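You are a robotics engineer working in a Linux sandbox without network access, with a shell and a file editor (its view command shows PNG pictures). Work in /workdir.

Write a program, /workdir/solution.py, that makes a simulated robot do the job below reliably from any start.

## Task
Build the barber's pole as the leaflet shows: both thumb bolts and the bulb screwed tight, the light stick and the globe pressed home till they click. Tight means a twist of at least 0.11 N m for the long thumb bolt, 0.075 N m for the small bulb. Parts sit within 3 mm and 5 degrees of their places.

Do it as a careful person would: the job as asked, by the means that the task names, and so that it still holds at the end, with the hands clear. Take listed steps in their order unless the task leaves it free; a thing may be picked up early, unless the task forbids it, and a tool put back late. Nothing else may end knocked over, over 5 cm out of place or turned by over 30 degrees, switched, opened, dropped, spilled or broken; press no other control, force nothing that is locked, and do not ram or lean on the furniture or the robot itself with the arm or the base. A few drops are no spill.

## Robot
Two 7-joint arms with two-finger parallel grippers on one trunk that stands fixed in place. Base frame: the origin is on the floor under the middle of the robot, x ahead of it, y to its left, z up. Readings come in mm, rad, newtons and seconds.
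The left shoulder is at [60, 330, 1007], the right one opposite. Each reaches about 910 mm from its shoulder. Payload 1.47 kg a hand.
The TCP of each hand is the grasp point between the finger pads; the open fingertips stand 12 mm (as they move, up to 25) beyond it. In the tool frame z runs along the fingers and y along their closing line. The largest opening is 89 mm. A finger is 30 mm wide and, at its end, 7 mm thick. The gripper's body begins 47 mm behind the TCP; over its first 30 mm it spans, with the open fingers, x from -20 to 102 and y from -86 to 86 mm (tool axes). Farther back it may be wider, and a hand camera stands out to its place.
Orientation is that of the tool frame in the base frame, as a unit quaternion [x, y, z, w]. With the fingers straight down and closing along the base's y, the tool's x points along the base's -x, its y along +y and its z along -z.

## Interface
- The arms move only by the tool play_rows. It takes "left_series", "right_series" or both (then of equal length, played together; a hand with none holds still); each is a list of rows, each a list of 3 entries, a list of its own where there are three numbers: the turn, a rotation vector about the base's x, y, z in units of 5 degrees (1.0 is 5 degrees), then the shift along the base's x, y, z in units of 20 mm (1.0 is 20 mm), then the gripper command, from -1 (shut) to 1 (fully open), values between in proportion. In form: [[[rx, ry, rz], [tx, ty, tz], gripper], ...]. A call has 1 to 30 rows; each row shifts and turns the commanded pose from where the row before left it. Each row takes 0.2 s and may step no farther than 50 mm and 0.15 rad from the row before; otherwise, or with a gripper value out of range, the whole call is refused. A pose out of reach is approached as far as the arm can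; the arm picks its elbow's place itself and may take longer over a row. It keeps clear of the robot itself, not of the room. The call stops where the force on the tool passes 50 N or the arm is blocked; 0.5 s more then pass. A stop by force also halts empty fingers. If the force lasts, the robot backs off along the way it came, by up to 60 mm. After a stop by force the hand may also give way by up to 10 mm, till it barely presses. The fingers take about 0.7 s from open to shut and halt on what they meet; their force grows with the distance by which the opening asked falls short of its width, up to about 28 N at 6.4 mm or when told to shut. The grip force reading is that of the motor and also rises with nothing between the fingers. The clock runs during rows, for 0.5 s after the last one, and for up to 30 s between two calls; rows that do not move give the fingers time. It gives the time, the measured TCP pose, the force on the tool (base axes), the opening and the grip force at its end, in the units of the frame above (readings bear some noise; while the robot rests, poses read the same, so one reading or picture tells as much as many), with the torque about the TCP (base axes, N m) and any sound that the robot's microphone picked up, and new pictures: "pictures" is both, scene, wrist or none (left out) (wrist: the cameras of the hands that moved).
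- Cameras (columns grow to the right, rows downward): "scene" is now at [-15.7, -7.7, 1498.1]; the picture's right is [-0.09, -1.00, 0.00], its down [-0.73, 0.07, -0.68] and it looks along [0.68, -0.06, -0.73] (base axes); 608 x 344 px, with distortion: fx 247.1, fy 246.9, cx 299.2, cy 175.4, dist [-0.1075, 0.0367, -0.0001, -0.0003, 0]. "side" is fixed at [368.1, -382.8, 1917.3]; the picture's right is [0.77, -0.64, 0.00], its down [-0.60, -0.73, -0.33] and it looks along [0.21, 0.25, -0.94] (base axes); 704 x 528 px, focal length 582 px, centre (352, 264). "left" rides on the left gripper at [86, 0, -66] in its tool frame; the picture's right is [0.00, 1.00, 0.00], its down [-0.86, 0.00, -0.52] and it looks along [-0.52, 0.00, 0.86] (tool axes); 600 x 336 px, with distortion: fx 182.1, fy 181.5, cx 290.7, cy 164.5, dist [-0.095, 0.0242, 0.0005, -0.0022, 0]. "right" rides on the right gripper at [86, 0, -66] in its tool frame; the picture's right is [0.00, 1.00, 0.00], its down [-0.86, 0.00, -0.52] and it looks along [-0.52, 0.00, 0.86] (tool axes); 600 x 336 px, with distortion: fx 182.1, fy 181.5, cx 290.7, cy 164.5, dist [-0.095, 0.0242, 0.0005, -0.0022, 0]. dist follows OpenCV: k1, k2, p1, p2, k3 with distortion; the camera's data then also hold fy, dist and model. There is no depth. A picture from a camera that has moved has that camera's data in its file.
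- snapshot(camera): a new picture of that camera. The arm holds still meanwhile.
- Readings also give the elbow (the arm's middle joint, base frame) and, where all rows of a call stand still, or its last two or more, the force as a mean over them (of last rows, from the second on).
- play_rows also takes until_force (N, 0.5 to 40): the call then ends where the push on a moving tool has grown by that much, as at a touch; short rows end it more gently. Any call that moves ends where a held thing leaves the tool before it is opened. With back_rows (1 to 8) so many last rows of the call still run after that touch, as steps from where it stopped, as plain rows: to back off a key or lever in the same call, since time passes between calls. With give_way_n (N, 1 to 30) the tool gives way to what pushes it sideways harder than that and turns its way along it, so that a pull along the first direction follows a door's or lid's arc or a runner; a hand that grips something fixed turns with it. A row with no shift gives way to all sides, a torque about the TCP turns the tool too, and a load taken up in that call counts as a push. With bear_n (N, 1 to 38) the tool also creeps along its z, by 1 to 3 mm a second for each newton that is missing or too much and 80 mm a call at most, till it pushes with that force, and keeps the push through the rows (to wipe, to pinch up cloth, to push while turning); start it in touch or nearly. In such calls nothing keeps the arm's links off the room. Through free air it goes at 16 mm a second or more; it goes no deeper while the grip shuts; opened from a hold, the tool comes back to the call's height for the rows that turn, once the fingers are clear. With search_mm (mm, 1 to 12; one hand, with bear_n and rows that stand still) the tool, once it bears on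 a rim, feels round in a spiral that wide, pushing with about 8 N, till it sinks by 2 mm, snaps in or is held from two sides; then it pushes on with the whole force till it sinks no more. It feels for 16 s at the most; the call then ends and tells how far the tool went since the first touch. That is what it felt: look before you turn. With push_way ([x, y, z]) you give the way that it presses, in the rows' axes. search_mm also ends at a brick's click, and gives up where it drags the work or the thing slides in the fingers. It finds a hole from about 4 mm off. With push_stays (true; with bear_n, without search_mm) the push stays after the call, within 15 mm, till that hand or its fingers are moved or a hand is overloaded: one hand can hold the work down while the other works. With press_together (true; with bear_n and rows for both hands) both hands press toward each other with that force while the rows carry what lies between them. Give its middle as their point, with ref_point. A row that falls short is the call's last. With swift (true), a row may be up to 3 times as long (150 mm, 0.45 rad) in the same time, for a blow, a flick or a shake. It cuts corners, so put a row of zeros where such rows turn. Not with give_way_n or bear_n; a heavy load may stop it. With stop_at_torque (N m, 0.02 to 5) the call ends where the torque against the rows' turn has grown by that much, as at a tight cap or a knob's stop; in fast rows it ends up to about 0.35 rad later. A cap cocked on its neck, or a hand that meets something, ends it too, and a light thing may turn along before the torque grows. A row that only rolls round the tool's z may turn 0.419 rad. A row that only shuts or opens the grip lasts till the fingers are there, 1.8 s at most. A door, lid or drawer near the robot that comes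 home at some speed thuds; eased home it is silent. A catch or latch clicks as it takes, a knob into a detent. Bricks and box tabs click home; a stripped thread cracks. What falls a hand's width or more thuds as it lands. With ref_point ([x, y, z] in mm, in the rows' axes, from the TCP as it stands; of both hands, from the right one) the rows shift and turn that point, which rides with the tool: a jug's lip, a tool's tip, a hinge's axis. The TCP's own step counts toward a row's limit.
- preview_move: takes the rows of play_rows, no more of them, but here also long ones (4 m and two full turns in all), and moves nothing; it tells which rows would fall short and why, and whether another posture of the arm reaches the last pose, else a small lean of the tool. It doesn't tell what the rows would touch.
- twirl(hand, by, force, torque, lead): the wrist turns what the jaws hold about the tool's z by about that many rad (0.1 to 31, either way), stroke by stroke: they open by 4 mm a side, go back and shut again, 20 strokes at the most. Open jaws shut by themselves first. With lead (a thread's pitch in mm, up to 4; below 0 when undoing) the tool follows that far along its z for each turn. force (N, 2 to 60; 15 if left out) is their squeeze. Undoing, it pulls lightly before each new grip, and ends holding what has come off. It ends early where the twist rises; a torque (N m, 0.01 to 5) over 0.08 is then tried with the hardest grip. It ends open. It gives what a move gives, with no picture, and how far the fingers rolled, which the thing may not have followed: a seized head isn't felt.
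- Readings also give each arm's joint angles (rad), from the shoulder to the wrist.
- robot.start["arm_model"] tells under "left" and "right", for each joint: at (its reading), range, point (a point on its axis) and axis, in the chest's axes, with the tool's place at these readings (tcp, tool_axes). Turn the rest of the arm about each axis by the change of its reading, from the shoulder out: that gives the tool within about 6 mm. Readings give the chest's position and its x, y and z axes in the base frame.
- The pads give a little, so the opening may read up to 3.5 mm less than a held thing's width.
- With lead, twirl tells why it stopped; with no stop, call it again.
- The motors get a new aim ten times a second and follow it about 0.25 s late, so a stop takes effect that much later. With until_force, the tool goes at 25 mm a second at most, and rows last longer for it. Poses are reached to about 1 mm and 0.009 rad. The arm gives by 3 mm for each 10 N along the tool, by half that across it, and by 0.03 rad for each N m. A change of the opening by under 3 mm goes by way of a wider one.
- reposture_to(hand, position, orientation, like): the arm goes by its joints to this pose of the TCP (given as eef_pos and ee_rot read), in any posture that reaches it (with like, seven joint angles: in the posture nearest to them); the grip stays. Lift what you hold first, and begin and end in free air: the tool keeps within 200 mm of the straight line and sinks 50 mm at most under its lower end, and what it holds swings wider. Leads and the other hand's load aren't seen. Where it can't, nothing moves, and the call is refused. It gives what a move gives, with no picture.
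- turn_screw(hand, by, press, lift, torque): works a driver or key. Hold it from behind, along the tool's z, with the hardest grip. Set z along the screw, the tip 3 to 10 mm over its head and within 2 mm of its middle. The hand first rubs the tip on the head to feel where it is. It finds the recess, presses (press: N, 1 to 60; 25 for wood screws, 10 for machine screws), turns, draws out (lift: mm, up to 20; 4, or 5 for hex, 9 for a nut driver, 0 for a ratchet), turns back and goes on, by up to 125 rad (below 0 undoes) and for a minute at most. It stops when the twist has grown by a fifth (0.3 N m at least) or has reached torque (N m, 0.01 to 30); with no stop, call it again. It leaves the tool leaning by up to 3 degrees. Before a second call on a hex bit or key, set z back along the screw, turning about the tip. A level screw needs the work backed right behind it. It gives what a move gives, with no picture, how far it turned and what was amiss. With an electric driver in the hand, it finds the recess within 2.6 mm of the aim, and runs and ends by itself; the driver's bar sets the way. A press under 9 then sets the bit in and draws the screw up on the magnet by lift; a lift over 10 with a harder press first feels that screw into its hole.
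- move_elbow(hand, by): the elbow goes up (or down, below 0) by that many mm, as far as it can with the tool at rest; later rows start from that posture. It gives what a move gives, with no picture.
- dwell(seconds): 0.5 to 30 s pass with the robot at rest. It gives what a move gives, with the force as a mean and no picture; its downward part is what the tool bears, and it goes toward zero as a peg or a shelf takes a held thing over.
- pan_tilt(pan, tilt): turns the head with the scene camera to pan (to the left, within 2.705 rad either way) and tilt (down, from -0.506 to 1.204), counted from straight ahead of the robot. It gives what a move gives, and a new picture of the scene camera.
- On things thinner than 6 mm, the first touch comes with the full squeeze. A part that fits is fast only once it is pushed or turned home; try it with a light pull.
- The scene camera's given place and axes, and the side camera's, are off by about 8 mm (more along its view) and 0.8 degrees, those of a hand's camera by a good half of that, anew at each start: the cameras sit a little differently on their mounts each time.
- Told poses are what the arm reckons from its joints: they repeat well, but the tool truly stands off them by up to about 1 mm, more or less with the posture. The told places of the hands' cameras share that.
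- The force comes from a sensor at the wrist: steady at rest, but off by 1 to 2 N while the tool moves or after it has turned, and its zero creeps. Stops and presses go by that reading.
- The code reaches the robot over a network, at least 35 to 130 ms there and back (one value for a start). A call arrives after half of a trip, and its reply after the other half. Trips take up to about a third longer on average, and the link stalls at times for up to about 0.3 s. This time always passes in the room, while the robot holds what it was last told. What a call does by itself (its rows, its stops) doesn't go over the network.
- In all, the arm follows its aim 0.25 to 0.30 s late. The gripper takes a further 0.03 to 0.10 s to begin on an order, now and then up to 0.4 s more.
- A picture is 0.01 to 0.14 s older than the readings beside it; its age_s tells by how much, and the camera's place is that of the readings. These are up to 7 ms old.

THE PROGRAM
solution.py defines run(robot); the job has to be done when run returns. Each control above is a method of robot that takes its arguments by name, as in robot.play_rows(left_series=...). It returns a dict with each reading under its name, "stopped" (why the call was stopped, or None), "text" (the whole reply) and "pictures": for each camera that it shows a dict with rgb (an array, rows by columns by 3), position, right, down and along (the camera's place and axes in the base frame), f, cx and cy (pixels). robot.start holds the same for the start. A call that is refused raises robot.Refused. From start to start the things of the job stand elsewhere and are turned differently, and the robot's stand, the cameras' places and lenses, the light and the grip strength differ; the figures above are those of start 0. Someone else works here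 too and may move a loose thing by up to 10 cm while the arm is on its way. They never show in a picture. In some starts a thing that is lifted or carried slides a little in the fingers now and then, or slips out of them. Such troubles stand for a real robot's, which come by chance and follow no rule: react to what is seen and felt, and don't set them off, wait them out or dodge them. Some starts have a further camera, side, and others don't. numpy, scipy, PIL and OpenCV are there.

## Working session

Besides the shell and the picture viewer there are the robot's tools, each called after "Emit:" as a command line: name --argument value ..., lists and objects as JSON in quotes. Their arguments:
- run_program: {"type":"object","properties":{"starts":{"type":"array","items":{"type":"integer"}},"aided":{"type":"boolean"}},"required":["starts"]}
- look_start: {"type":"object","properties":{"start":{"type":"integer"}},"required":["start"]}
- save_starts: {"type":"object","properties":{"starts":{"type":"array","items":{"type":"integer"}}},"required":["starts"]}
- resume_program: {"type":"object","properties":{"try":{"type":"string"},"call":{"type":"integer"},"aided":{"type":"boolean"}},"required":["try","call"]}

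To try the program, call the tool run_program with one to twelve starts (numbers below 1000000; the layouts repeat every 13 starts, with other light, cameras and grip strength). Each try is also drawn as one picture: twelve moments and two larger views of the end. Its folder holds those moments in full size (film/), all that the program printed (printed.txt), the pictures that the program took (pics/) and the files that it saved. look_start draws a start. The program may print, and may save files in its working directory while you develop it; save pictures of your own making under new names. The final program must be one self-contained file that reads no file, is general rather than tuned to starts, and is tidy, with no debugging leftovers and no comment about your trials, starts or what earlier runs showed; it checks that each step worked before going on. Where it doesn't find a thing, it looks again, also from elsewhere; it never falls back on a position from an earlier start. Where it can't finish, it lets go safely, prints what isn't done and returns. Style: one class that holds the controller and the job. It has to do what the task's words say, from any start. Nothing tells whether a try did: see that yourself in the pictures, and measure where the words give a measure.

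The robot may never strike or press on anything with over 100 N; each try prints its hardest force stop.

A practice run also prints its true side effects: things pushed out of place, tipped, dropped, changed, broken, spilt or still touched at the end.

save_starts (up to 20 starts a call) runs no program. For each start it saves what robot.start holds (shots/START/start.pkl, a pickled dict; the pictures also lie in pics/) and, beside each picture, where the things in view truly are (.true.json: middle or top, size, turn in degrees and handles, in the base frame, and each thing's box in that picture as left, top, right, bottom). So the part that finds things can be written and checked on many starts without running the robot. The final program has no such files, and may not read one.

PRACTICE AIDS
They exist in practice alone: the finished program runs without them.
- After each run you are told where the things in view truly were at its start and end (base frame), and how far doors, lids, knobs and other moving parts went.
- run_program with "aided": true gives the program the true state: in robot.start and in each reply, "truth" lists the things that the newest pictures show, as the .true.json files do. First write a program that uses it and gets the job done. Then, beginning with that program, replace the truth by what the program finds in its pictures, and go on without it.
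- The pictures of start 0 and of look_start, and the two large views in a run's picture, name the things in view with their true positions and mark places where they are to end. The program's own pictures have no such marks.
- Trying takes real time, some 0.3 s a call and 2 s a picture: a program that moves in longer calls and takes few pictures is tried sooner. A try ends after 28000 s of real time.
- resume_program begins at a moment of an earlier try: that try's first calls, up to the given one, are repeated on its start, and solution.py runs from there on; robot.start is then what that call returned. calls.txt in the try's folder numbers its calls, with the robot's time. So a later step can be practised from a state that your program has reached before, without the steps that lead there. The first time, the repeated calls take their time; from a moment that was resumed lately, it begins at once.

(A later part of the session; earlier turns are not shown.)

View /workdir/v/a.png

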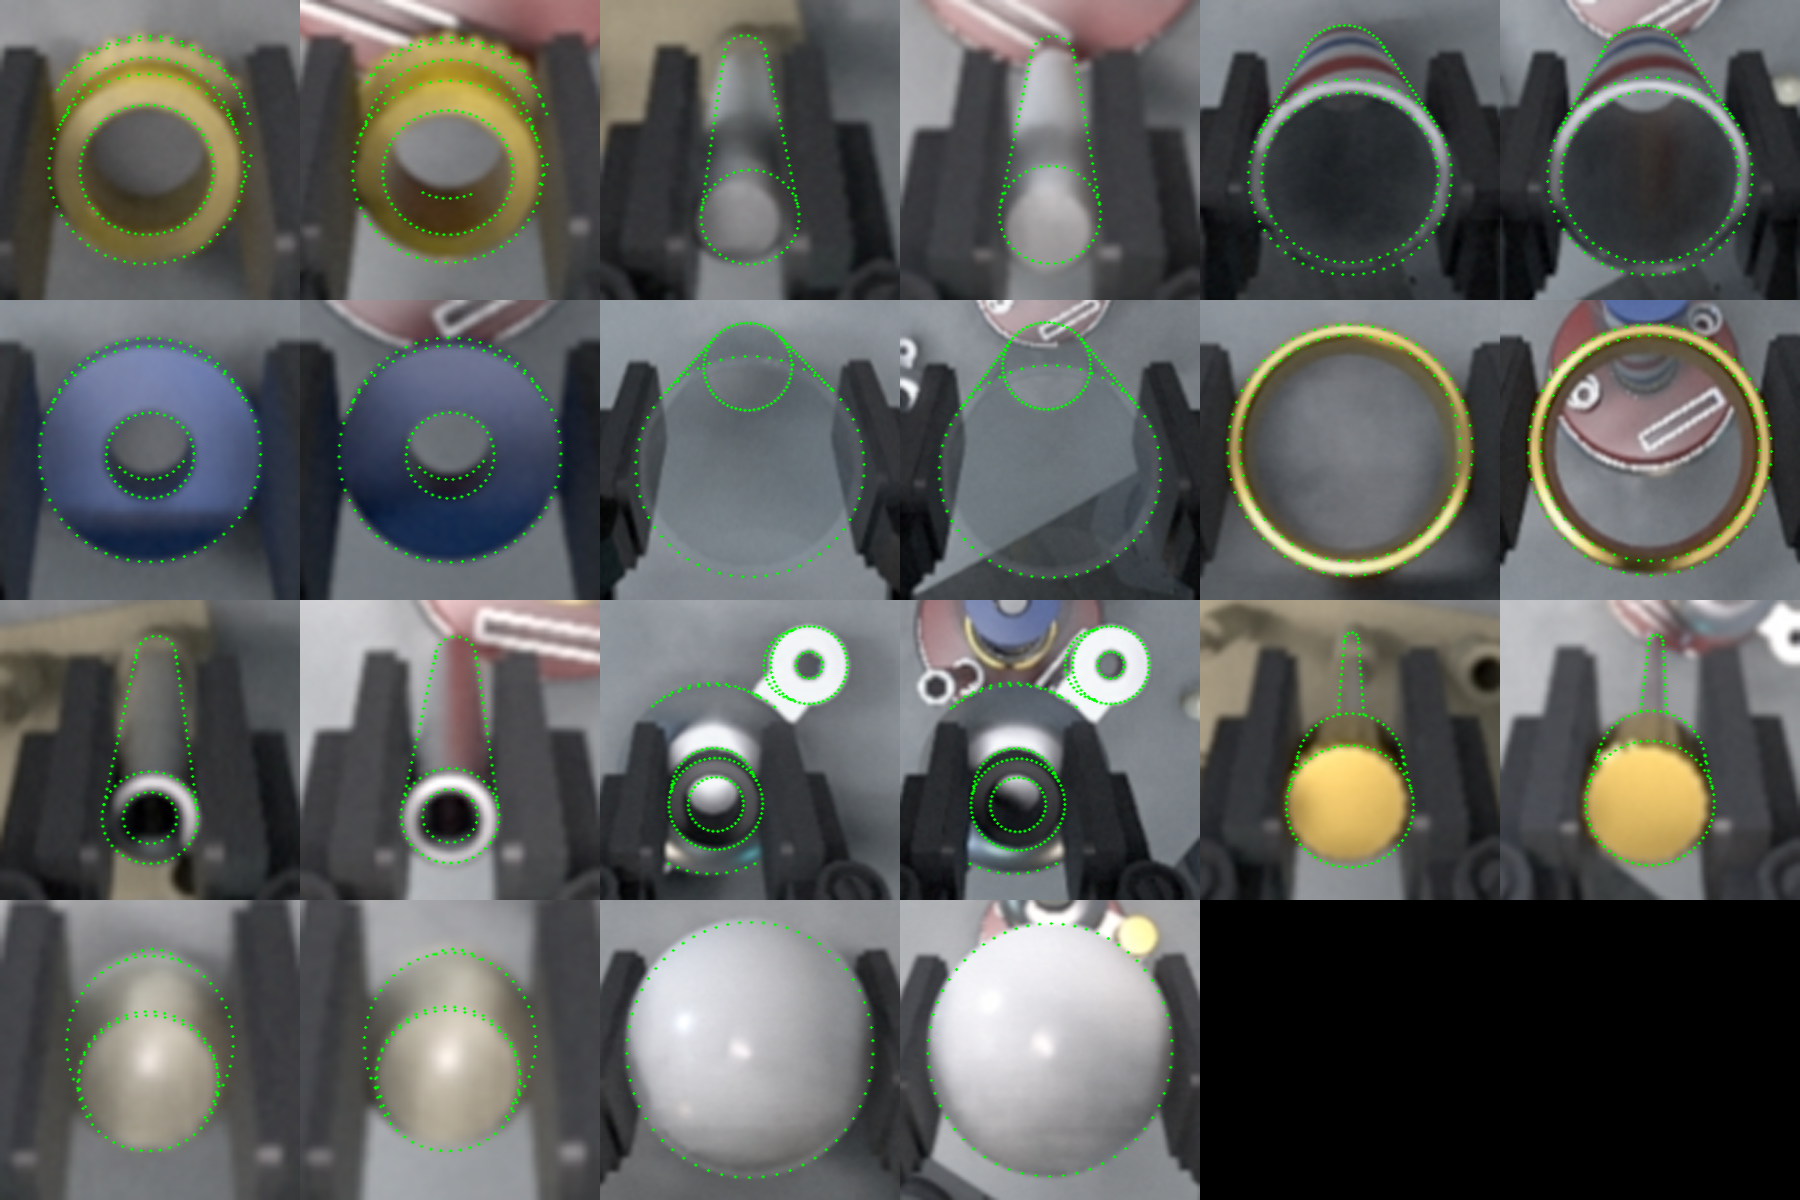

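```bash
cd /workdir && wc -l m/*.py dev.py && cat m/00_head.py m/01_shapes.py m/02_util.py
```

```text
   20 m/00_head.py
   61 m/01_shapes.py
  175 m/02_util.py
  193 m/10_motion.py
  133 m/30_edges.py
  168 m/40_survey.py
  317 m/50_job.py
   53 dev.py
 1120 total
"""Build the barber's pole: find the parts with the hand cameras, then fit them by sight and feel.

Lengths are in mm and angles in degrees, but for joint angles. A pose is a pair (place, axes).
"""
from collections import namedtuple
from functools import cache
from itertools import product
from types import SimpleNamespace

import cv2
import numpy as np
from scipy.optimize import least_squares
from scipy.spatial.transform import Rotation

HANDS = ('left', 'right')
X, Y, UP = np.eye(3)
ROUGH_TABLE_HEIGHT = 740.0
CAMERA_IN_TOOL = np.array([86.0, 0.0, -66.0])
FULLY_OPEN = 89.0
CELL = 2.0

# Shapes are lists of solids (kind, x, y, bottom, top, a, b), in mm from the middle of a thing's foot,
# with x toward its back. A rod, glass or ball has radius a and bore b; a box has half sides a and b.
SHAPES = {
    'base': [('rod', 0, 0, 10, 36, 62, 0), ('rod', 0, 0, 37, 39.5, 22.4, 0), ('rod', 0, 0, 43, 58, 10.9, 8),
             ('rod', 0, 45, 36, 58, 10.9, 8), ('rod', 0, -45, 36, 58, 10.9, 8), ('box', -46.5, 0, 36, 44.3, 4.5, 28.8)],
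    'rack': [('box', 0, 0, 0, 9, 52, 97.5), ('rod', 33, 78, 9, 69, 6.5, 0), ('rod', 33, 26, 9, 69, 6.5, 0),
             ('rod', 33, -26, 9, 40, 11, 0), ('rod', 33, -78, 9, 40, 11, 0), ('rod', -31, -78, 9, 39, 11, 0),
             ('rod', -31, -18, 9, 21, 10.3, 6.6), ('box', -33, 58, 9, 19, 4.5, 28.8)],
    'ring': [('rod', 0, 0, 0, 5, 19.4, 11.2), ('rod', 0, 0, 5, 20, 16.1, 11)],
    'stick': [('rod', 0, 0, 0, 128, 6.7, 0)],
    'drum': [('rod', 0, 0, 0, 118, 19, 16.5)],
    'bush': [('rod', 0, 0, 0, 6, 16.4, 7.5), ('rod', 0, 0, 6, 16, 18.7, 7.4)],
    'tube': [('glass', 0, 0, 0, 150, 24.6, 0)],
    'collar': [('rod', 0, 0, 0, 18, 29.1, 26.2)],
    'pillar': [('rod', 0, 0, 0, 142, 6.8, 3.8)],
    'crown': [('rod', 0, 0, 0, 14, 28.8, 0), ('rod', 0, 0, 24, 38, 11.7, 6.9),
              ('rod', 0, 45, 0, 14.5, 11.6, 4), ('rod', 0, -45, 0, 14.5, 11.6, 4)],
    'bolt': [('rod', 0, 0, 0, 155, 3, 0), ('rod', 0, 0, 155, 173, 9.6, 0)],
    'bulb': [('rod', 0, 0, 0, 14, 6, 0), ('ball', 0, 0, 13.5, 41, 11, 0), ('rod', 0, 0, 41, 42.5, 8.2, 0)],
    'globe': [('rod', 0, 0, 0, 12, 15.8, 0), ('ball', 0, 0, 9, 65, 27.9, 0)],
    'plate': [('box', 0, 0, 0, 34, 2, 25)],
}

# Where the rack keeps its parts.
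RACKED = {'stick': (-31, -78, 9), 'pillar 1': (33, -78, 9), 'pillar 2': (33, -26, 9),
          'bolt 1': (33, 26, 9), 'bolt 2': (33, 78, 9), 'plate': (-33, 58, 9)}

# A circle (radius, height) on each loose thing, and its colour against the table: log red, blue and brightness.
TINTS = {'base': (33, 36, 0.62, 0, -0.6), 'rack': (12, 9, 0.11, -0.23, 0.1), 'collar': (27.7, 14, 0.12, -0.38, -0.1),
         'drum': (17.7, 118, 0.03, 0, 0.2), 'ring': (13.5, 18, 0.15, -0.68, 0.2), 'bush': (13, 16, -0.3, 0.45, -0.3),
         'crown': (19, 22, 0, 0.02, -0.15), 'globe': (12, 40, 0.02, 0, 0.5), 'tube': (8, 75, -0.05, 0, -0.15),
         'bulb': (4, 32, 0.06, -0.13, 0.5)}

# The leaflet's steps in their order.
# width, opening: of the fingers on the part and around it; hold: where they take it, above its foot;
# low: the lowest that they may come on it; lean: of the tool, if there is a choice;
# seat: where the part's foot comes to rest, in the base's axes; mouth: the height at which it first meets the pole;
# fall: how far it slides by itself, where the fingers can't follow.
Step = namedtuple('Step', 'width opening hold low lean seat mouth fall', defaults=[0])
STEPS = {
    'ring': Step(33, 52, 13, 5, 30, (0, 0, 43), 58),
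    'stick': Step(14, 30, 117, 0, 30, (0, 0, 43), 63),
    'drum': Step(38, 52, 104, 0, 30, (0, 0, 48), 171),
    'bush': Step(38, 52, 11, 6, 30, (0, 0, 160), 171),
    'tube': Step(50, 66, 135, 0, 30, (0, 0, 36), 176),
    'collar': Step(59, 75, 9, 3, 55, (0, 0, 36), 186, 31),
    'pillar 1': Step(14, 28, 134, 0, 30, (0, 45, 44), 58),
    'pillar 2': Step(14, 28, 134, 0, 30, (0, -45, 44), 58),
    'crown': Step(23, 62, 31, 25, 30, (0, 0, 180), 186),
    'bolt 1': Step(20, 34, 160, 0, 30, (0, 45, 43), 195, 17),
    'bolt 2': Step(20, 34, 160, 0, 30, (0, -45, 43), 195, 17),
    'bulb': Step(22, 40, 30, 19, 30, (0, 0, 210), 218),
    'globe': Step(56, 74, 37, 0, 30, (0, 0, 204), 248),
    'plate': Step(50, 66, 26, 11, 60, (-46.5, 0, 36), 44),
}
CLICKING = ('stick', 'globe')

# turns, sink: from resting to tight; tips: the fingertips' height on the part; tight: N m.
Thread = namedtuple('Thread', 'turns sink tips tight')
THREADS = {'bolt 1': Thread(4, 4, 161, 0.11), 'bolt 2': Thread(4, 4, 161, 0.11), 'bulb': Thread(2, 5, 19, 0.075)}


def turn(axis, degrees):
    return Rotation.from_rotvec(np.radians(degrees) * np.asarray(axis, float)).as_matrix()


def tool_axes(yaw, lean):
    """Fingers down and leaning toward the heading yaw, with the camera on that side."""
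    return turn(UP, yaw) @ turn(Y, -lean) @ np.diag([1.0, -1.0, -1.0])


def heading(way):
    return float(np.degrees(np.arctan2(way[1], way[0])))


def wrap(degrees, period=360):
    return (degrees + period / 2) % period - period / 2


def norm(vectors):
    return np.linalg.norm(vectors, axis=-1)


def fingertip(gap):
    """How far the fingertips stand beyond the TCP at this opening."""
    return np.sqrt(55 ** 2 - (gap / 2 - 9) ** 2) - 30


def shifted(pose, step):
    """A pose (place, axes) after a shift in mm and a turn in degrees, both in its own axes."""
    place, axes = pose
    return place + axes @ step[:3], axes @ turn(step[3:], 1)


def moved(pose, way):
    return pose[0] + way, pose[1]


def raised(pose, z):
    return moved(pose, max(0.0, z - pose[0][2]) * UP)


def chain(frame, pose):
    """A pose given in a frame, as a pose in the room."""
    return frame[0] + frame[1] @ pose[0], frame[1] @ pose[1]


def relative(frame, pose):
    """A pose in the room, as seen from a frame."""
    return (pose[0] - frame[0]) @ frame[1], frame[1].T @ pose[1]


def grid(**spans):
    """All steps within the given (reach, pitch) along x, y, z and about them (a, b, c)."""
    values = [np.arange(-spans[k][0], spans[k][0] + 1e-6, spans[k][1]) if k in spans else [0.0] for k in 'xyzabc']
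    return np.array(list(product(*values)))


def flat_steps(axes, steps):
    """Steps given in the room's axes, as steps in these axes."""
    return np.hstack([steps[:, :3] @ axes, steps[:, 3:] @ axes])


def displaced(shape, x, y, z):
    return [(kind, u + x, v + y, bottom + z, top + z, a, b) for kind, u, v, bottom, top, a, b in shape]


def shape_of(name, x=0, y=0, z=0):
    return displaced(SHAPES[name.split()[0]], x, y, z)


def height_of(name):
    return max(solid[4] for solid in shape_of(name))


def posts(shape, pose):
    """Upright cylinders (x, y, top, radius) that cover a shape."""
    place, axes = pose
    tipped = norm(axes[:2, 2])
    rows = []
    for kind, x, y, bottom, top, a, b in shape:
        if kind == 'box':
            line = np.linspace((x, y + a - b, top), (x, y - a + b, top), 7)
        else:
            line = np.linspace((x, y, top), (x, y, bottom), 1 + round(tipped * (top - bottom) / 8))
        rows += [(*(place + axes @ point + a * tipped * UP), a) for point in line]
    return rows


@cache
def gripper_balls(gap):
    """Balls (x, y, z, radius) in the tool's axes that cover the fingers, their links, the body and the camera."""
    y, tip = gap / 2, fingertip(gap)
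    bars = [((x, y + 3.5, tip - 3.5, 3.5), (x, y + 5.5, tip - 36, 5.5)) for x in (-11, 0, 11)]
    for x in (-8, 8):
        knuckle = (x, y + 28, tip - 63, 12)
        bars += [((x, y + 11, tip - 46, 10), knuckle), (knuckle, (x, 40, -95, 13))]
    bars += [((0, 15, -67, 20), (0, 25, -90, 22)), ((0, 15, -115, 38), (0, 0, -150, 42)),
             ((0, 0, -150, 44), (0, 0, -270, 48)), ((86, 0, -74, 17), (86, 25, -74, 17)),
             ((86, 10, -80, 20), (35, 10, -140, 22))]
    balls = np.vstack([np.linspace(*bar, 6) for bar in bars])
    return np.vstack([balls, balls * (1, -1, 1, 1)])


def solid_edges(solid, eye, pitch):
    """Points and directions along the rims and flanks of one solid, pitch rad apart as seen from eye."""
    kind, x, y, bottom, top, a, b = solid
    middle = np.array([x, y, 0.0])

    def line(start, end):
        near, far = norm(start - eye), norm(end - eye)
        count = int(np.clip(norm((start - eye) / near - (end - eye) / far) / pitch, 1, 24))
        share = (np.arange(count)[:, None] + 0.5) / count
        share = share * near / (share * near + (1 - share) * far)
        return start + share * (end - start), np.tile((end - start) / norm(end - start), (count, 1))

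    def loop(centre, u, v):
        count = int(np.clip(2 * np.pi * norm(u) / norm(centre - eye) / pitch, 10, 60))
        angle = np.linspace(0, 2 * np.pi, count, endpoint=False)[:, None]
        return centre + np.cos(angle) * u + np.sin(angle) * v, (np.cos(angle) * v - np.sin(angle) * u) / norm(u)

    if kind == 'box':
        corners = middle + np.array([(a, b, top), (-a, b, top), (-a, -b, top), (a, -b, top)])
        return [line(corners[k - 1], corners[k]) for k in range(4)]
    if kind == 'ball':
        centre, size = middle + UP * (bottom + top) / 2, np.array([a, a, (top - bottom) / 2])
        sight = (eye - centre) / size
        u, v = np.linalg.svd(sight[None])[2][1:] * np.sqrt(max(1 - 1 / (sight @ sight), 0.01))
        return [loop(centre + size * sight / (sight @ sight), size * u, size * v)]
    edges = [loop(middle + z * UP, r * X, r * Y) for z, r in ((top, a), (top, b), (bottom, a)) if r]
    away = norm((eye - middle)[:2])
    if away > 1.2 * a and top - bottom > 8:
        for side in (-1, 1):
            flank = middle + a * turn(UP, heading(eye - middle) + side * np.degrees(np.arccos(a / away))) @ X
            edges.append(line(flank + bottom * UP, flank + top * UP))
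    return edges


def outline(shape, eye, behind=(), pitch=0.01):
    """The edges of a shape that eye can see, all in the shape's axes. The solids in behind only hide edges."""
    points, ways = map(np.vstack, zip(*(edge for solid in shape for edge in solid_edges(solid, eye, pitch))))
    sight = eye - points
    sight[np.abs(sight[:, 2]) < 1e-3, 2] = 1e-3
    seen = np.ones(len(points), bool)
    for kind, x, y, bottom, top, a, b in [*shape, *behind]:
        if kind in ('glass', 'box'):
            continue
        inset = (0.3 * (top - bottom), 0.1 * a) if kind == 'ball' else (0.5, 0.3)
        span = np.sort((np.array([[bottom + inset[0]], [top - inset[0]]]) - points[:, 2]) / sight[:, 2], axis=0)
        span = span.clip(0, 1)
        flat = points[:, :2] - (x, y)
        nearest = np.clip(-(flat * sight[:, :2]).sum(1) / (norm(sight[:, :2]) ** 2 + 1e-9), *span)
        off_axis = norm(flat + np.array([nearest, *span])[..., None] * sight[:, :2])
        seen &= (span[1] <= span[0]) | (off_axis[0] > a - inset[1]) | (off_axis.max(0) < b)
    return points[seen], ways[seen]


def slopes_and_grain(image):
    """The colour slopes of an image, and its edges as vectors of the doubled angle, 1 long at most."""
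    du, dv = (cv2.Scharr(image, -1, *way, scale=1 / 32) for way in ((1, 0), (0, 1)))
    uu, vv, uv = (np.einsum('ijk,ijk->ij', *pair) for pair in ((du, du), (dv, dv), (du, dv)))
    return (du, dv), np.dstack([uu - vv, 2 * uv]) / (uu + vv + 0.02 ** 2)[..., None]


def doubled(normals):
    u, v = normals[..., 0], normals[..., 1]
    return np.stack([u * u - v * v, 2 * u * v], -1)


def sample(image, pixels, mode=cv2.INTER_LINEAR):
    """The image at a table of pixels; zero outside it."""
    return cv2.remap(image, pixels.astype(np.float32), None, mode)


class PoleBuilder:
```

```bash
cd /workdir && cat m/10_motion.py m/30_edges.py
```

```text
    """The controller and the job.

    LookupError means that a part is not where it was thought to be, and its step begins anew.
    RuntimeError means that the job can't go on.
    """

    def __init__(self, robot):
        self.robot = robot
        self.now = robot.start
        self.arms = {hand: self.read_arm(hand) for hand in HANDS}
        self.mount = {hand: np.zeros(6) for hand in HANDS}
        self.jaws = {hand: FULLY_OPEN for hand in HANDS}
        self.hand = HANDS[0]
        self.table = ROUGH_TABLE_HEIGHT
        self.things = {}
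        self.clutter = []
        self.fitted = {}
        self.tightened = []
        self.held = None
        self.sounds = ''

    # ---------------------------------------------------------------- reach and room

    def read_arm(self, hand):
        model = {key: np.array(value, float) for key, value in self.now['arm_model'][hand].items()}
        chest = np.array(self.now['chest position']), np.array(self.now['chest axes']).T
        points = chest[0] + model['point'] @ chest[1].T
        low, high = (model['range'] + (0.06, -0.06)).T
        low[2], high[2] = -0.6, 0.6     # The elbow stays up, clear of the wall,
        low[3] = 0.72                   # and a little bent.
        return SimpleNamespace(at=model['at'], points=points, axes=model['axis'] @ chest[1].T, shoulder=points[0],
                               low=low, high=high, tool=self.tool(hand))

    def kinematics(self, hand, joints):
        """The tool's pose at these joint angles, and a point on each joint's axis with that axis."""
        arm = self.arms[hand]
        frame, lines = (np.zeros(3), np.eye(3)), []
        turns = Rotation.from_rotvec(arm.axes * (joints - arm.at)[:, None]).as_matrix()
        for point, axis, swing in zip(arm.points, arm.axes, turns):
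            lines.append(chain(frame, (point, axis)))
            frame = chain(frame, (point - swing @ point, swing))
        return chain(frame, arm.tool), np.array(lines)

    def posture(self, hand, pose):
        """Joint angles with the elbow up that reach this pose, or None."""
        arm = self.arms[hand]
        side, bearing = arm.axes[0][2], heading(pose[0] - arm.shoulder)
        roll = wrap(heading(pose[1][:, 1]) + 90 - bearing)
        joints = np.array([side * np.radians(bearing), 0.2, 0, 1.8, 0, 0.6, -side * np.radians(roll)])
        for _ in range(40):
            joints = joints.clip(arm.low, arm.high)
            (place, axes), lines = self.kinematics(hand, joints)
            miss = np.r_[(pose[0] - place) / 300, Rotation.from_matrix(pose[1] @ axes.T).as_rotvec()]
            if norm(miss) < 0.002:
                return joints
            effect = np.hstack([np.cross(lines[:, 1], place - lines[:, 0]) / 300, lines[:, 1]]).T
            ease = np.array([1, 1, 0.005, 1, 1, 1, 1])
            for _ in range(2):
                step = ease * (effect.T @ np.linalg.solve(effect * ease @ effect.T + 1e-5 * np.eye(6), miss))
                ease = ease * ((joints + step).clip(arm.low, arm.high) != joints)
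            joints = joints + step * min(1, 0.3 / (np.abs(step).max() + 1e-9))
        return None

    def reaches(self, hand, *poses):
        return all(self.posture(hand, pose) is not None for pose in poses)

    def bearing(self, hand, place):
        return heading(place - self.arms[hand].shoulder)

    def distance(self, hand, place):
        return norm((place - self.arms[hand].shoulder)[:2])

    def nearest_hand(self, place):
        return min(HANDS, key=lambda hand: self.distance(hand, place))

    def pole(self):
        """The shape of the pole as far as it is built."""
        return SHAPES['base'] + [solid for name, seat in self.fitted.items() for solid in shape_of(name, *seat)]

    def obstacles(self, but=None):
        rows = [row for name, pose in self.things.items() if name != but
                for row in posts(self.pole() if name == 'base' else shape_of(name), pose)]
        return np.array(rows + self.clutter).reshape(-1, 4)

    def clearance(self, pose, gap, obstacles):
        """The least distance from the gripper to the obstacles; below 0 also where it would touch the table."""
        balls = gripper_balls(gap)
        centres = pose[0] + balls[:, :3] @ pose[1].T
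        if (centres[:, 2] - balls[:, 3]).min() < self.table + 2:
            return -1.0
        aside = norm(centres[:, None, :2] - obstacles[:, :2]) - obstacles[:, 3]
        above = centres[:, 2:] - obstacles[:, 2]
        apart = np.where((aside > 0) & (above > 0), np.hypot(aside, above), np.maximum(aside, above))
        return (apart - balls[:, 3:]).min()

    def headroom(self, start, end):
        """The top of the highest thing along the way."""
        obstacles = self.obstacles()
        aside = norm(np.linspace(start, end, 20)[:, None, :2] - obstacles[:, :2]).min(0) - obstacles[:, 3]
        return obstacles[aside < 130, 2].max(initial=self.table)

    def cruise_height(self):
        return self.obstacles()[:, 2].max(initial=self.table + 180) + 80

    # ---------------------------------------------------------------- moving

    def call(self, control, **arguments):
        self.now = getattr(self.robot, control)(**arguments)
        self.sounds += str(self.now.get('heard') or '')
        if self.held and self.gap() < STEPS[self.held.name].width - 8:
            name, self.things[self.held.name] = self.held.name, self.load()
            self.held = None
            raise LookupError(f'the {name} slipped from the fingers')

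    def tool(self, hand=None):
        hand = hand or self.hand
        return np.array(self.now[f'{hand}_eef_pos']), Rotation.from_quat(self.now[f'{hand}_ee_rot']).as_matrix()

    def load(self):
        """The pose of the held part."""
        return chain(self.tool(), self.held.pose)

    def gap(self):
        return self.now[f'{self.hand}_finger_gap']

    def row(self, way=(0, 0, 0), swing=(0, 0, 0)):
        return [[float(a) / 5 for a in swing], [float(a) / 20 for a in way], 2 * self.jaws[self.hand] / FULLY_OPEN - 1]

    def play(self, rows, **options):
        """Play rows with the working hand. Tells whether they ran to their end."""
        self.call('play_rows', **{f'{self.hand}_series': rows}, **options)
        return not self.now['stopped']

    def shift(self, way, swing=(0, 0, 0), pace=30, **options):
        count = int(np.clip(np.ceil(max(norm(way) / pace, norm(swing) / 7)), 1, 30))
        return self.play([self.row(np.divide(way, count), np.divide(swing, count))] * count, **options)

    def move(self, pose, **options):
        place, axes = self.tool()
        return self.shift(pose[0] - place, Rotation.from_matrix(pose[1] @ axes.T).as_rotvec(degrees=True), **options)

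    def rise(self, z, **options):
        if z > self.tool()[0][2] + 3:
            self.move(raised(self.tool(), z), **options)

    def grip(self, gap):
        gap = float(min(gap, FULLY_OPEN))
        if gap != self.jaws[self.hand]:
            self.jaws[self.hand] = gap
            self.play([self.row()])

    def swing_to(self, pose):
        """Go through free air by the joints, which also brings the elbow back up."""
        joints = self.posture(self.hand, pose)
        if joints is not None:
            try:
                return self.call('reposture_to', hand=self.hand, position=pose[0].tolist(), like=joints.tolist(),
                                 orientation=Rotation.from_matrix(pose[1]).as_quat().tolist())
            except self.robot.Refused:
                pass
        self.move(pose, pace=40)

    def park(self):
        self.rise(self.cruise_height())
        self.swing_to((self.arms[self.hand].shoulder + (450, 0, 80), tool_axes(0, 25)))

    def travel(self, hand, pose):
        """Bring an empty hand over a pose, above all things; the other hand makes room."""
        if hand != self.hand:
            self.park()
            self.hand = hand
        self.rise(self.cruise_height())
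        self.swing_to(raised(pose, self.cruise_height()))

    def look(self):
        picture = self.robot.snapshot(camera=self.hand)['pictures'][self.hand]
        return self.prepare(self.hand, picture, self.tool(), self.gap())

    def look_from(self, eye, hand=None, yaw=0, roll=0, lean=None):
        """A list of the view down from this place; empty where the camera can't safely get there."""
        hand = hand or self.nearest_hand(eye)
        lean = lean or np.clip((self.distance(hand, eye) - 150) / 13, 12, 36)
        axes = tool_axes(self.bearing(hand, eye) + yaw, lean)
        pose = eye - axes @ CAMERA_IN_TOOL, axes @ turn(UP, roll)
        high = raised(pose, self.cruise_height())
        low = pose[0][2] < high[0][2]
        if not self.reaches(hand, pose, high) or (low and self.clearance(pose, FULLY_OPEN, self.obstacles()) < 15):
            return []
        self.travel(hand, pose)
        self.grip(FULLY_OPEN)
        if low:
            self.move(pose)
        return [self.look()]

    # ---------------------------------------------------------------- measuring in a picture

    def prepare(self, hand, picture, tool, gap):
        """A picture with its camera, its edges and a mask of what the gripper leaves free."""
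        rgb = picture['rgb'].astype(np.float32)
        image = cv2.GaussianBlur(rgb, (0, 0), 0.7) / float(np.percentile(rgb[:220], 70))
        told = (np.array(picture['position'], float), np.array([picture[k] for k in ('right', 'down', 'along')], float).T)
        view = SimpleNamespace(hand=hand, image=image, lens=picture, told=told, tool=tool, gap=gap)
        view.slopes, view.grain = slopes_and_grain(image)
        free = np.zeros(image.shape[:2], np.float32)
        free[3:int(0.86 * len(free)), 3:-3] = 1
        inner, tip = gap / 2, fingertip(gap)
        sections = [(inner, inner + 7, tip, 15), (inner, inner + 13, tip - 36, 15),
                    (inner, inner + 36, tip - 58, 19), (12, 60, -78, 19)]
        for side, k in product((-1, 1), range(3)):
            corners = [(x, side * y, z) for near, far, z, half in sections[k:k + 2]
                       for y in (near, far) for x in (-half, half)]
            pixels = self.project(view, tool[0] + np.array(corners) @ tool[1].T)
            cv2.fillConvexPoly(free, cv2.convexHull(pixels.round().astype(np.int32)), 0)
        view.free = cv2.erode(free, np.ones((7, 7) if self.mount[hand].any() else (25, 25)))
        return view

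    def camera(self, view):
        return shifted(view.told, self.mount[view.hand])

    def project(self, view, points):
        eye, axes = self.camera(view)
        local = (points - eye) @ axes
        x, y = np.clip(np.moveaxis(local[..., :2] / np.maximum(local[..., 2:], 1), -1, 0), -5, 5)
        k1, k2, p1, p2, k3 = view.lens['dist']
        r2 = x * x + y * y
        radial = 1 + r2 * (k1 + r2 * (k2 + r2 * k3))
        u = view.lens['f'] * (x * radial + 2 * p1 * x * y + p2 * (r2 + 2 * x * x)) + view.lens['cx']
        v = view.lens['fy'] * (y * radial + 2 * p2 * x * y + p1 * (r2 + 2 * y * y)) + view.lens['cy']
        return np.stack([u, v], -1)

    def visible(self, view, shape, pose, behind=()):
        """The part of a shape's outline that is in the picture, and what share of the outline that is."""
        place, axes = pose
        points, ways = outline(shape, (self.camera(view)[0] - place) @ axes, behind)
        if not len(points):
            return points, ways, 0.0
        spots = place + points @ axes.T
        x, y, _ = np.abs((spots - view.tool[0]) @ view.tool[1]).T
        between_fingers = (y < view.gap / 2 + 2) & (x < 100) & (norm((spots - view.tool[0])[:, :2]) < 36)
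        seen = between_fingers | (sample(view.free, self.project(view, spots)[None])[0] > 0.9)
        return points[seen], ways[seen], seen.mean()

    def trace(self, view, points, ways):
        """Pixels of edge points, and the picture's unit normals across the edges."""
        pixels = self.project(view, points)
        along = self.project(view, points + 0.5 * ways) - pixels
        return pixels, along[..., ::-1] * (1, -1) / (norm(along)[..., None] + 1e-9)

    def search(self, views, shape, pose, *grids, behind=()):
        """Try one grid of steps after the other. Gives the best pose and how well its edges match (1 at best)."""
        for steps in grids:
            place, axes = pose
            turns = (axes @ Rotation.from_rotvec(steps[:, 3:], degrees=True).as_matrix()).transpose(0, 2, 1)
            scores, weight = np.zeros(len(steps)), 0.05
            for view in views:
                points, ways, share = self.visible(view, shape, pose, behind)
                if share:
                    spots = (place + steps[:, :3] @ axes.T)[:, None] + points @ turns
                    pixels, normals = self.trace(view, spots, ways @ turns)
                    scores += share * (sample(view.grain, pixels) * doubled(normals)).sum(2).mean(1)
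                    weight += share
            pose = shifted(pose, steps[scores.argmax()])
        return pose, scores.max() / weight

    def edge_marks(self, view, shape, pose, behind=()):
        """For each point of the outline: the nearest edge in the picture, its normal and a weight."""
        points, ways, share = self.visible(view, shape, pose, behind)
        if not share:
            return points, np.zeros((0, 2)), np.zeros((0, 2)), np.zeros(0)
        pixels, normals = self.trace(view, pose[0] + points @ pose[1].T, ways @ pose[1].T)
        across = np.arange(-2.5, 2.6, 0.125)
        path = pixels[:, None] + across[:, None] * normals[:, None]
        slope = norm(sum(sample(view.slopes[k], path, cv2.INTER_CUBIC) * normals[:, k, None, None] for k in (0, 1)))
        slope = cv2.GaussianBlur(slope, (13, 1), 2.5)
        crest = np.zeros(slope.shape, bool)
        crest[:, 2:-2] = (slope[:, 2:-2] >= slope[:, 1:-3]) & (slope[:, 2:-2] >= slope[:, 3:-1])
        best = (crest * slope * np.exp(-0.5 * across ** 2)).argmax(1)
        strength = (crest * slope)[np.arange(len(best)), best]
        return points, pixels + across[best, None] * normals, normals, strength ** 2 / (strength ** 2 + 0.025 ** 2)

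    def misses(self, view, marks, pose):
        """Weighted pixel errors of edge marks, with far ones damped."""
        points, pixels, normals, weights = marks
        miss = ((self.project(view, pose[0] + points @ pose[1].T) - pixels) * normals).sum(1)
        return weights * np.sign(miss) * np.sqrt(np.log1p((miss / 0.5) ** 2))

    def refine(self, views, shape, pose, doubt, behind=()):
        """Fit the pose to the edges; doubt gives its six uncertainties."""
        def errors(step, marks):
            return np.concatenate([step] + [self.misses(v, m, shifted(pose, step * doubt)) for v, m in zip(views, marks)])

        step = np.zeros(6)
        for _ in range(3):
            marks = [self.edge_marks(view, shape, shifted(pose, step * doubt), behind) for view in views]
            step = least_squares(errors, step, args=(marks,), max_nfev=8).x
        return shifted(pose, step * doubt)

    def measure(self, view, name, pose, grids, doubt, behind=()):
        """A part's pose and score after a search and a fit; turns are about its top, which is seen best."""
        top = height_of(name) * np.eye(6)[2]
        shape, behind = shape_of(name, z=-top[2]), displaced(behind, 0, 0, -top[2])
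        pose, score = self.search([view], shape, shifted(pose, top), *grids, behind=behind)
        return shifted(self.refine([view], shape, pose, doubt, behind), -top), score

    def fit_mount(self, hand, views, base, height_doubt):
        """Find how the hand's camera really sits, and where the base is, from several views of the base."""
        shape, doubt = SHAPES['base'], np.array([4, 4, 6, 0.5, 0.5, 0.5])
        marks = []
        for view in views:
            pose, _ = self.search([view], shape, base, grid(x=(18, 1.5), y=(18, 1.5), z=(12, 6)),
                                  grid(x=(2, 1), y=(2, 1), z=(6, 3), c=(4, 2)))
            marks.append(self.edge_marks(view, shape, self.refine([view], shape, pose, (3, 3, 3, 1, 1, 2))))

        def posed(values):
            return shifted(base, np.r_[values[6:9] * (1, 1, height_doubt / 10), 0, 0, values[9]])

        def errors(values):
            self.mount[hand] = values[:6] * doubt
            return np.concatenate([values[:6], values[8:9]] + [self.misses(v, m, posed(values)) for v, m in zip(views, marks)])

        values = least_squares(errors, np.zeros(10)).x
        errors(values)
        marks = [self.edge_marks(view, shape, posed(values)) for view in views]
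        values = least_squares(errors, values).x
        errors(values)
        return posed(values)
```

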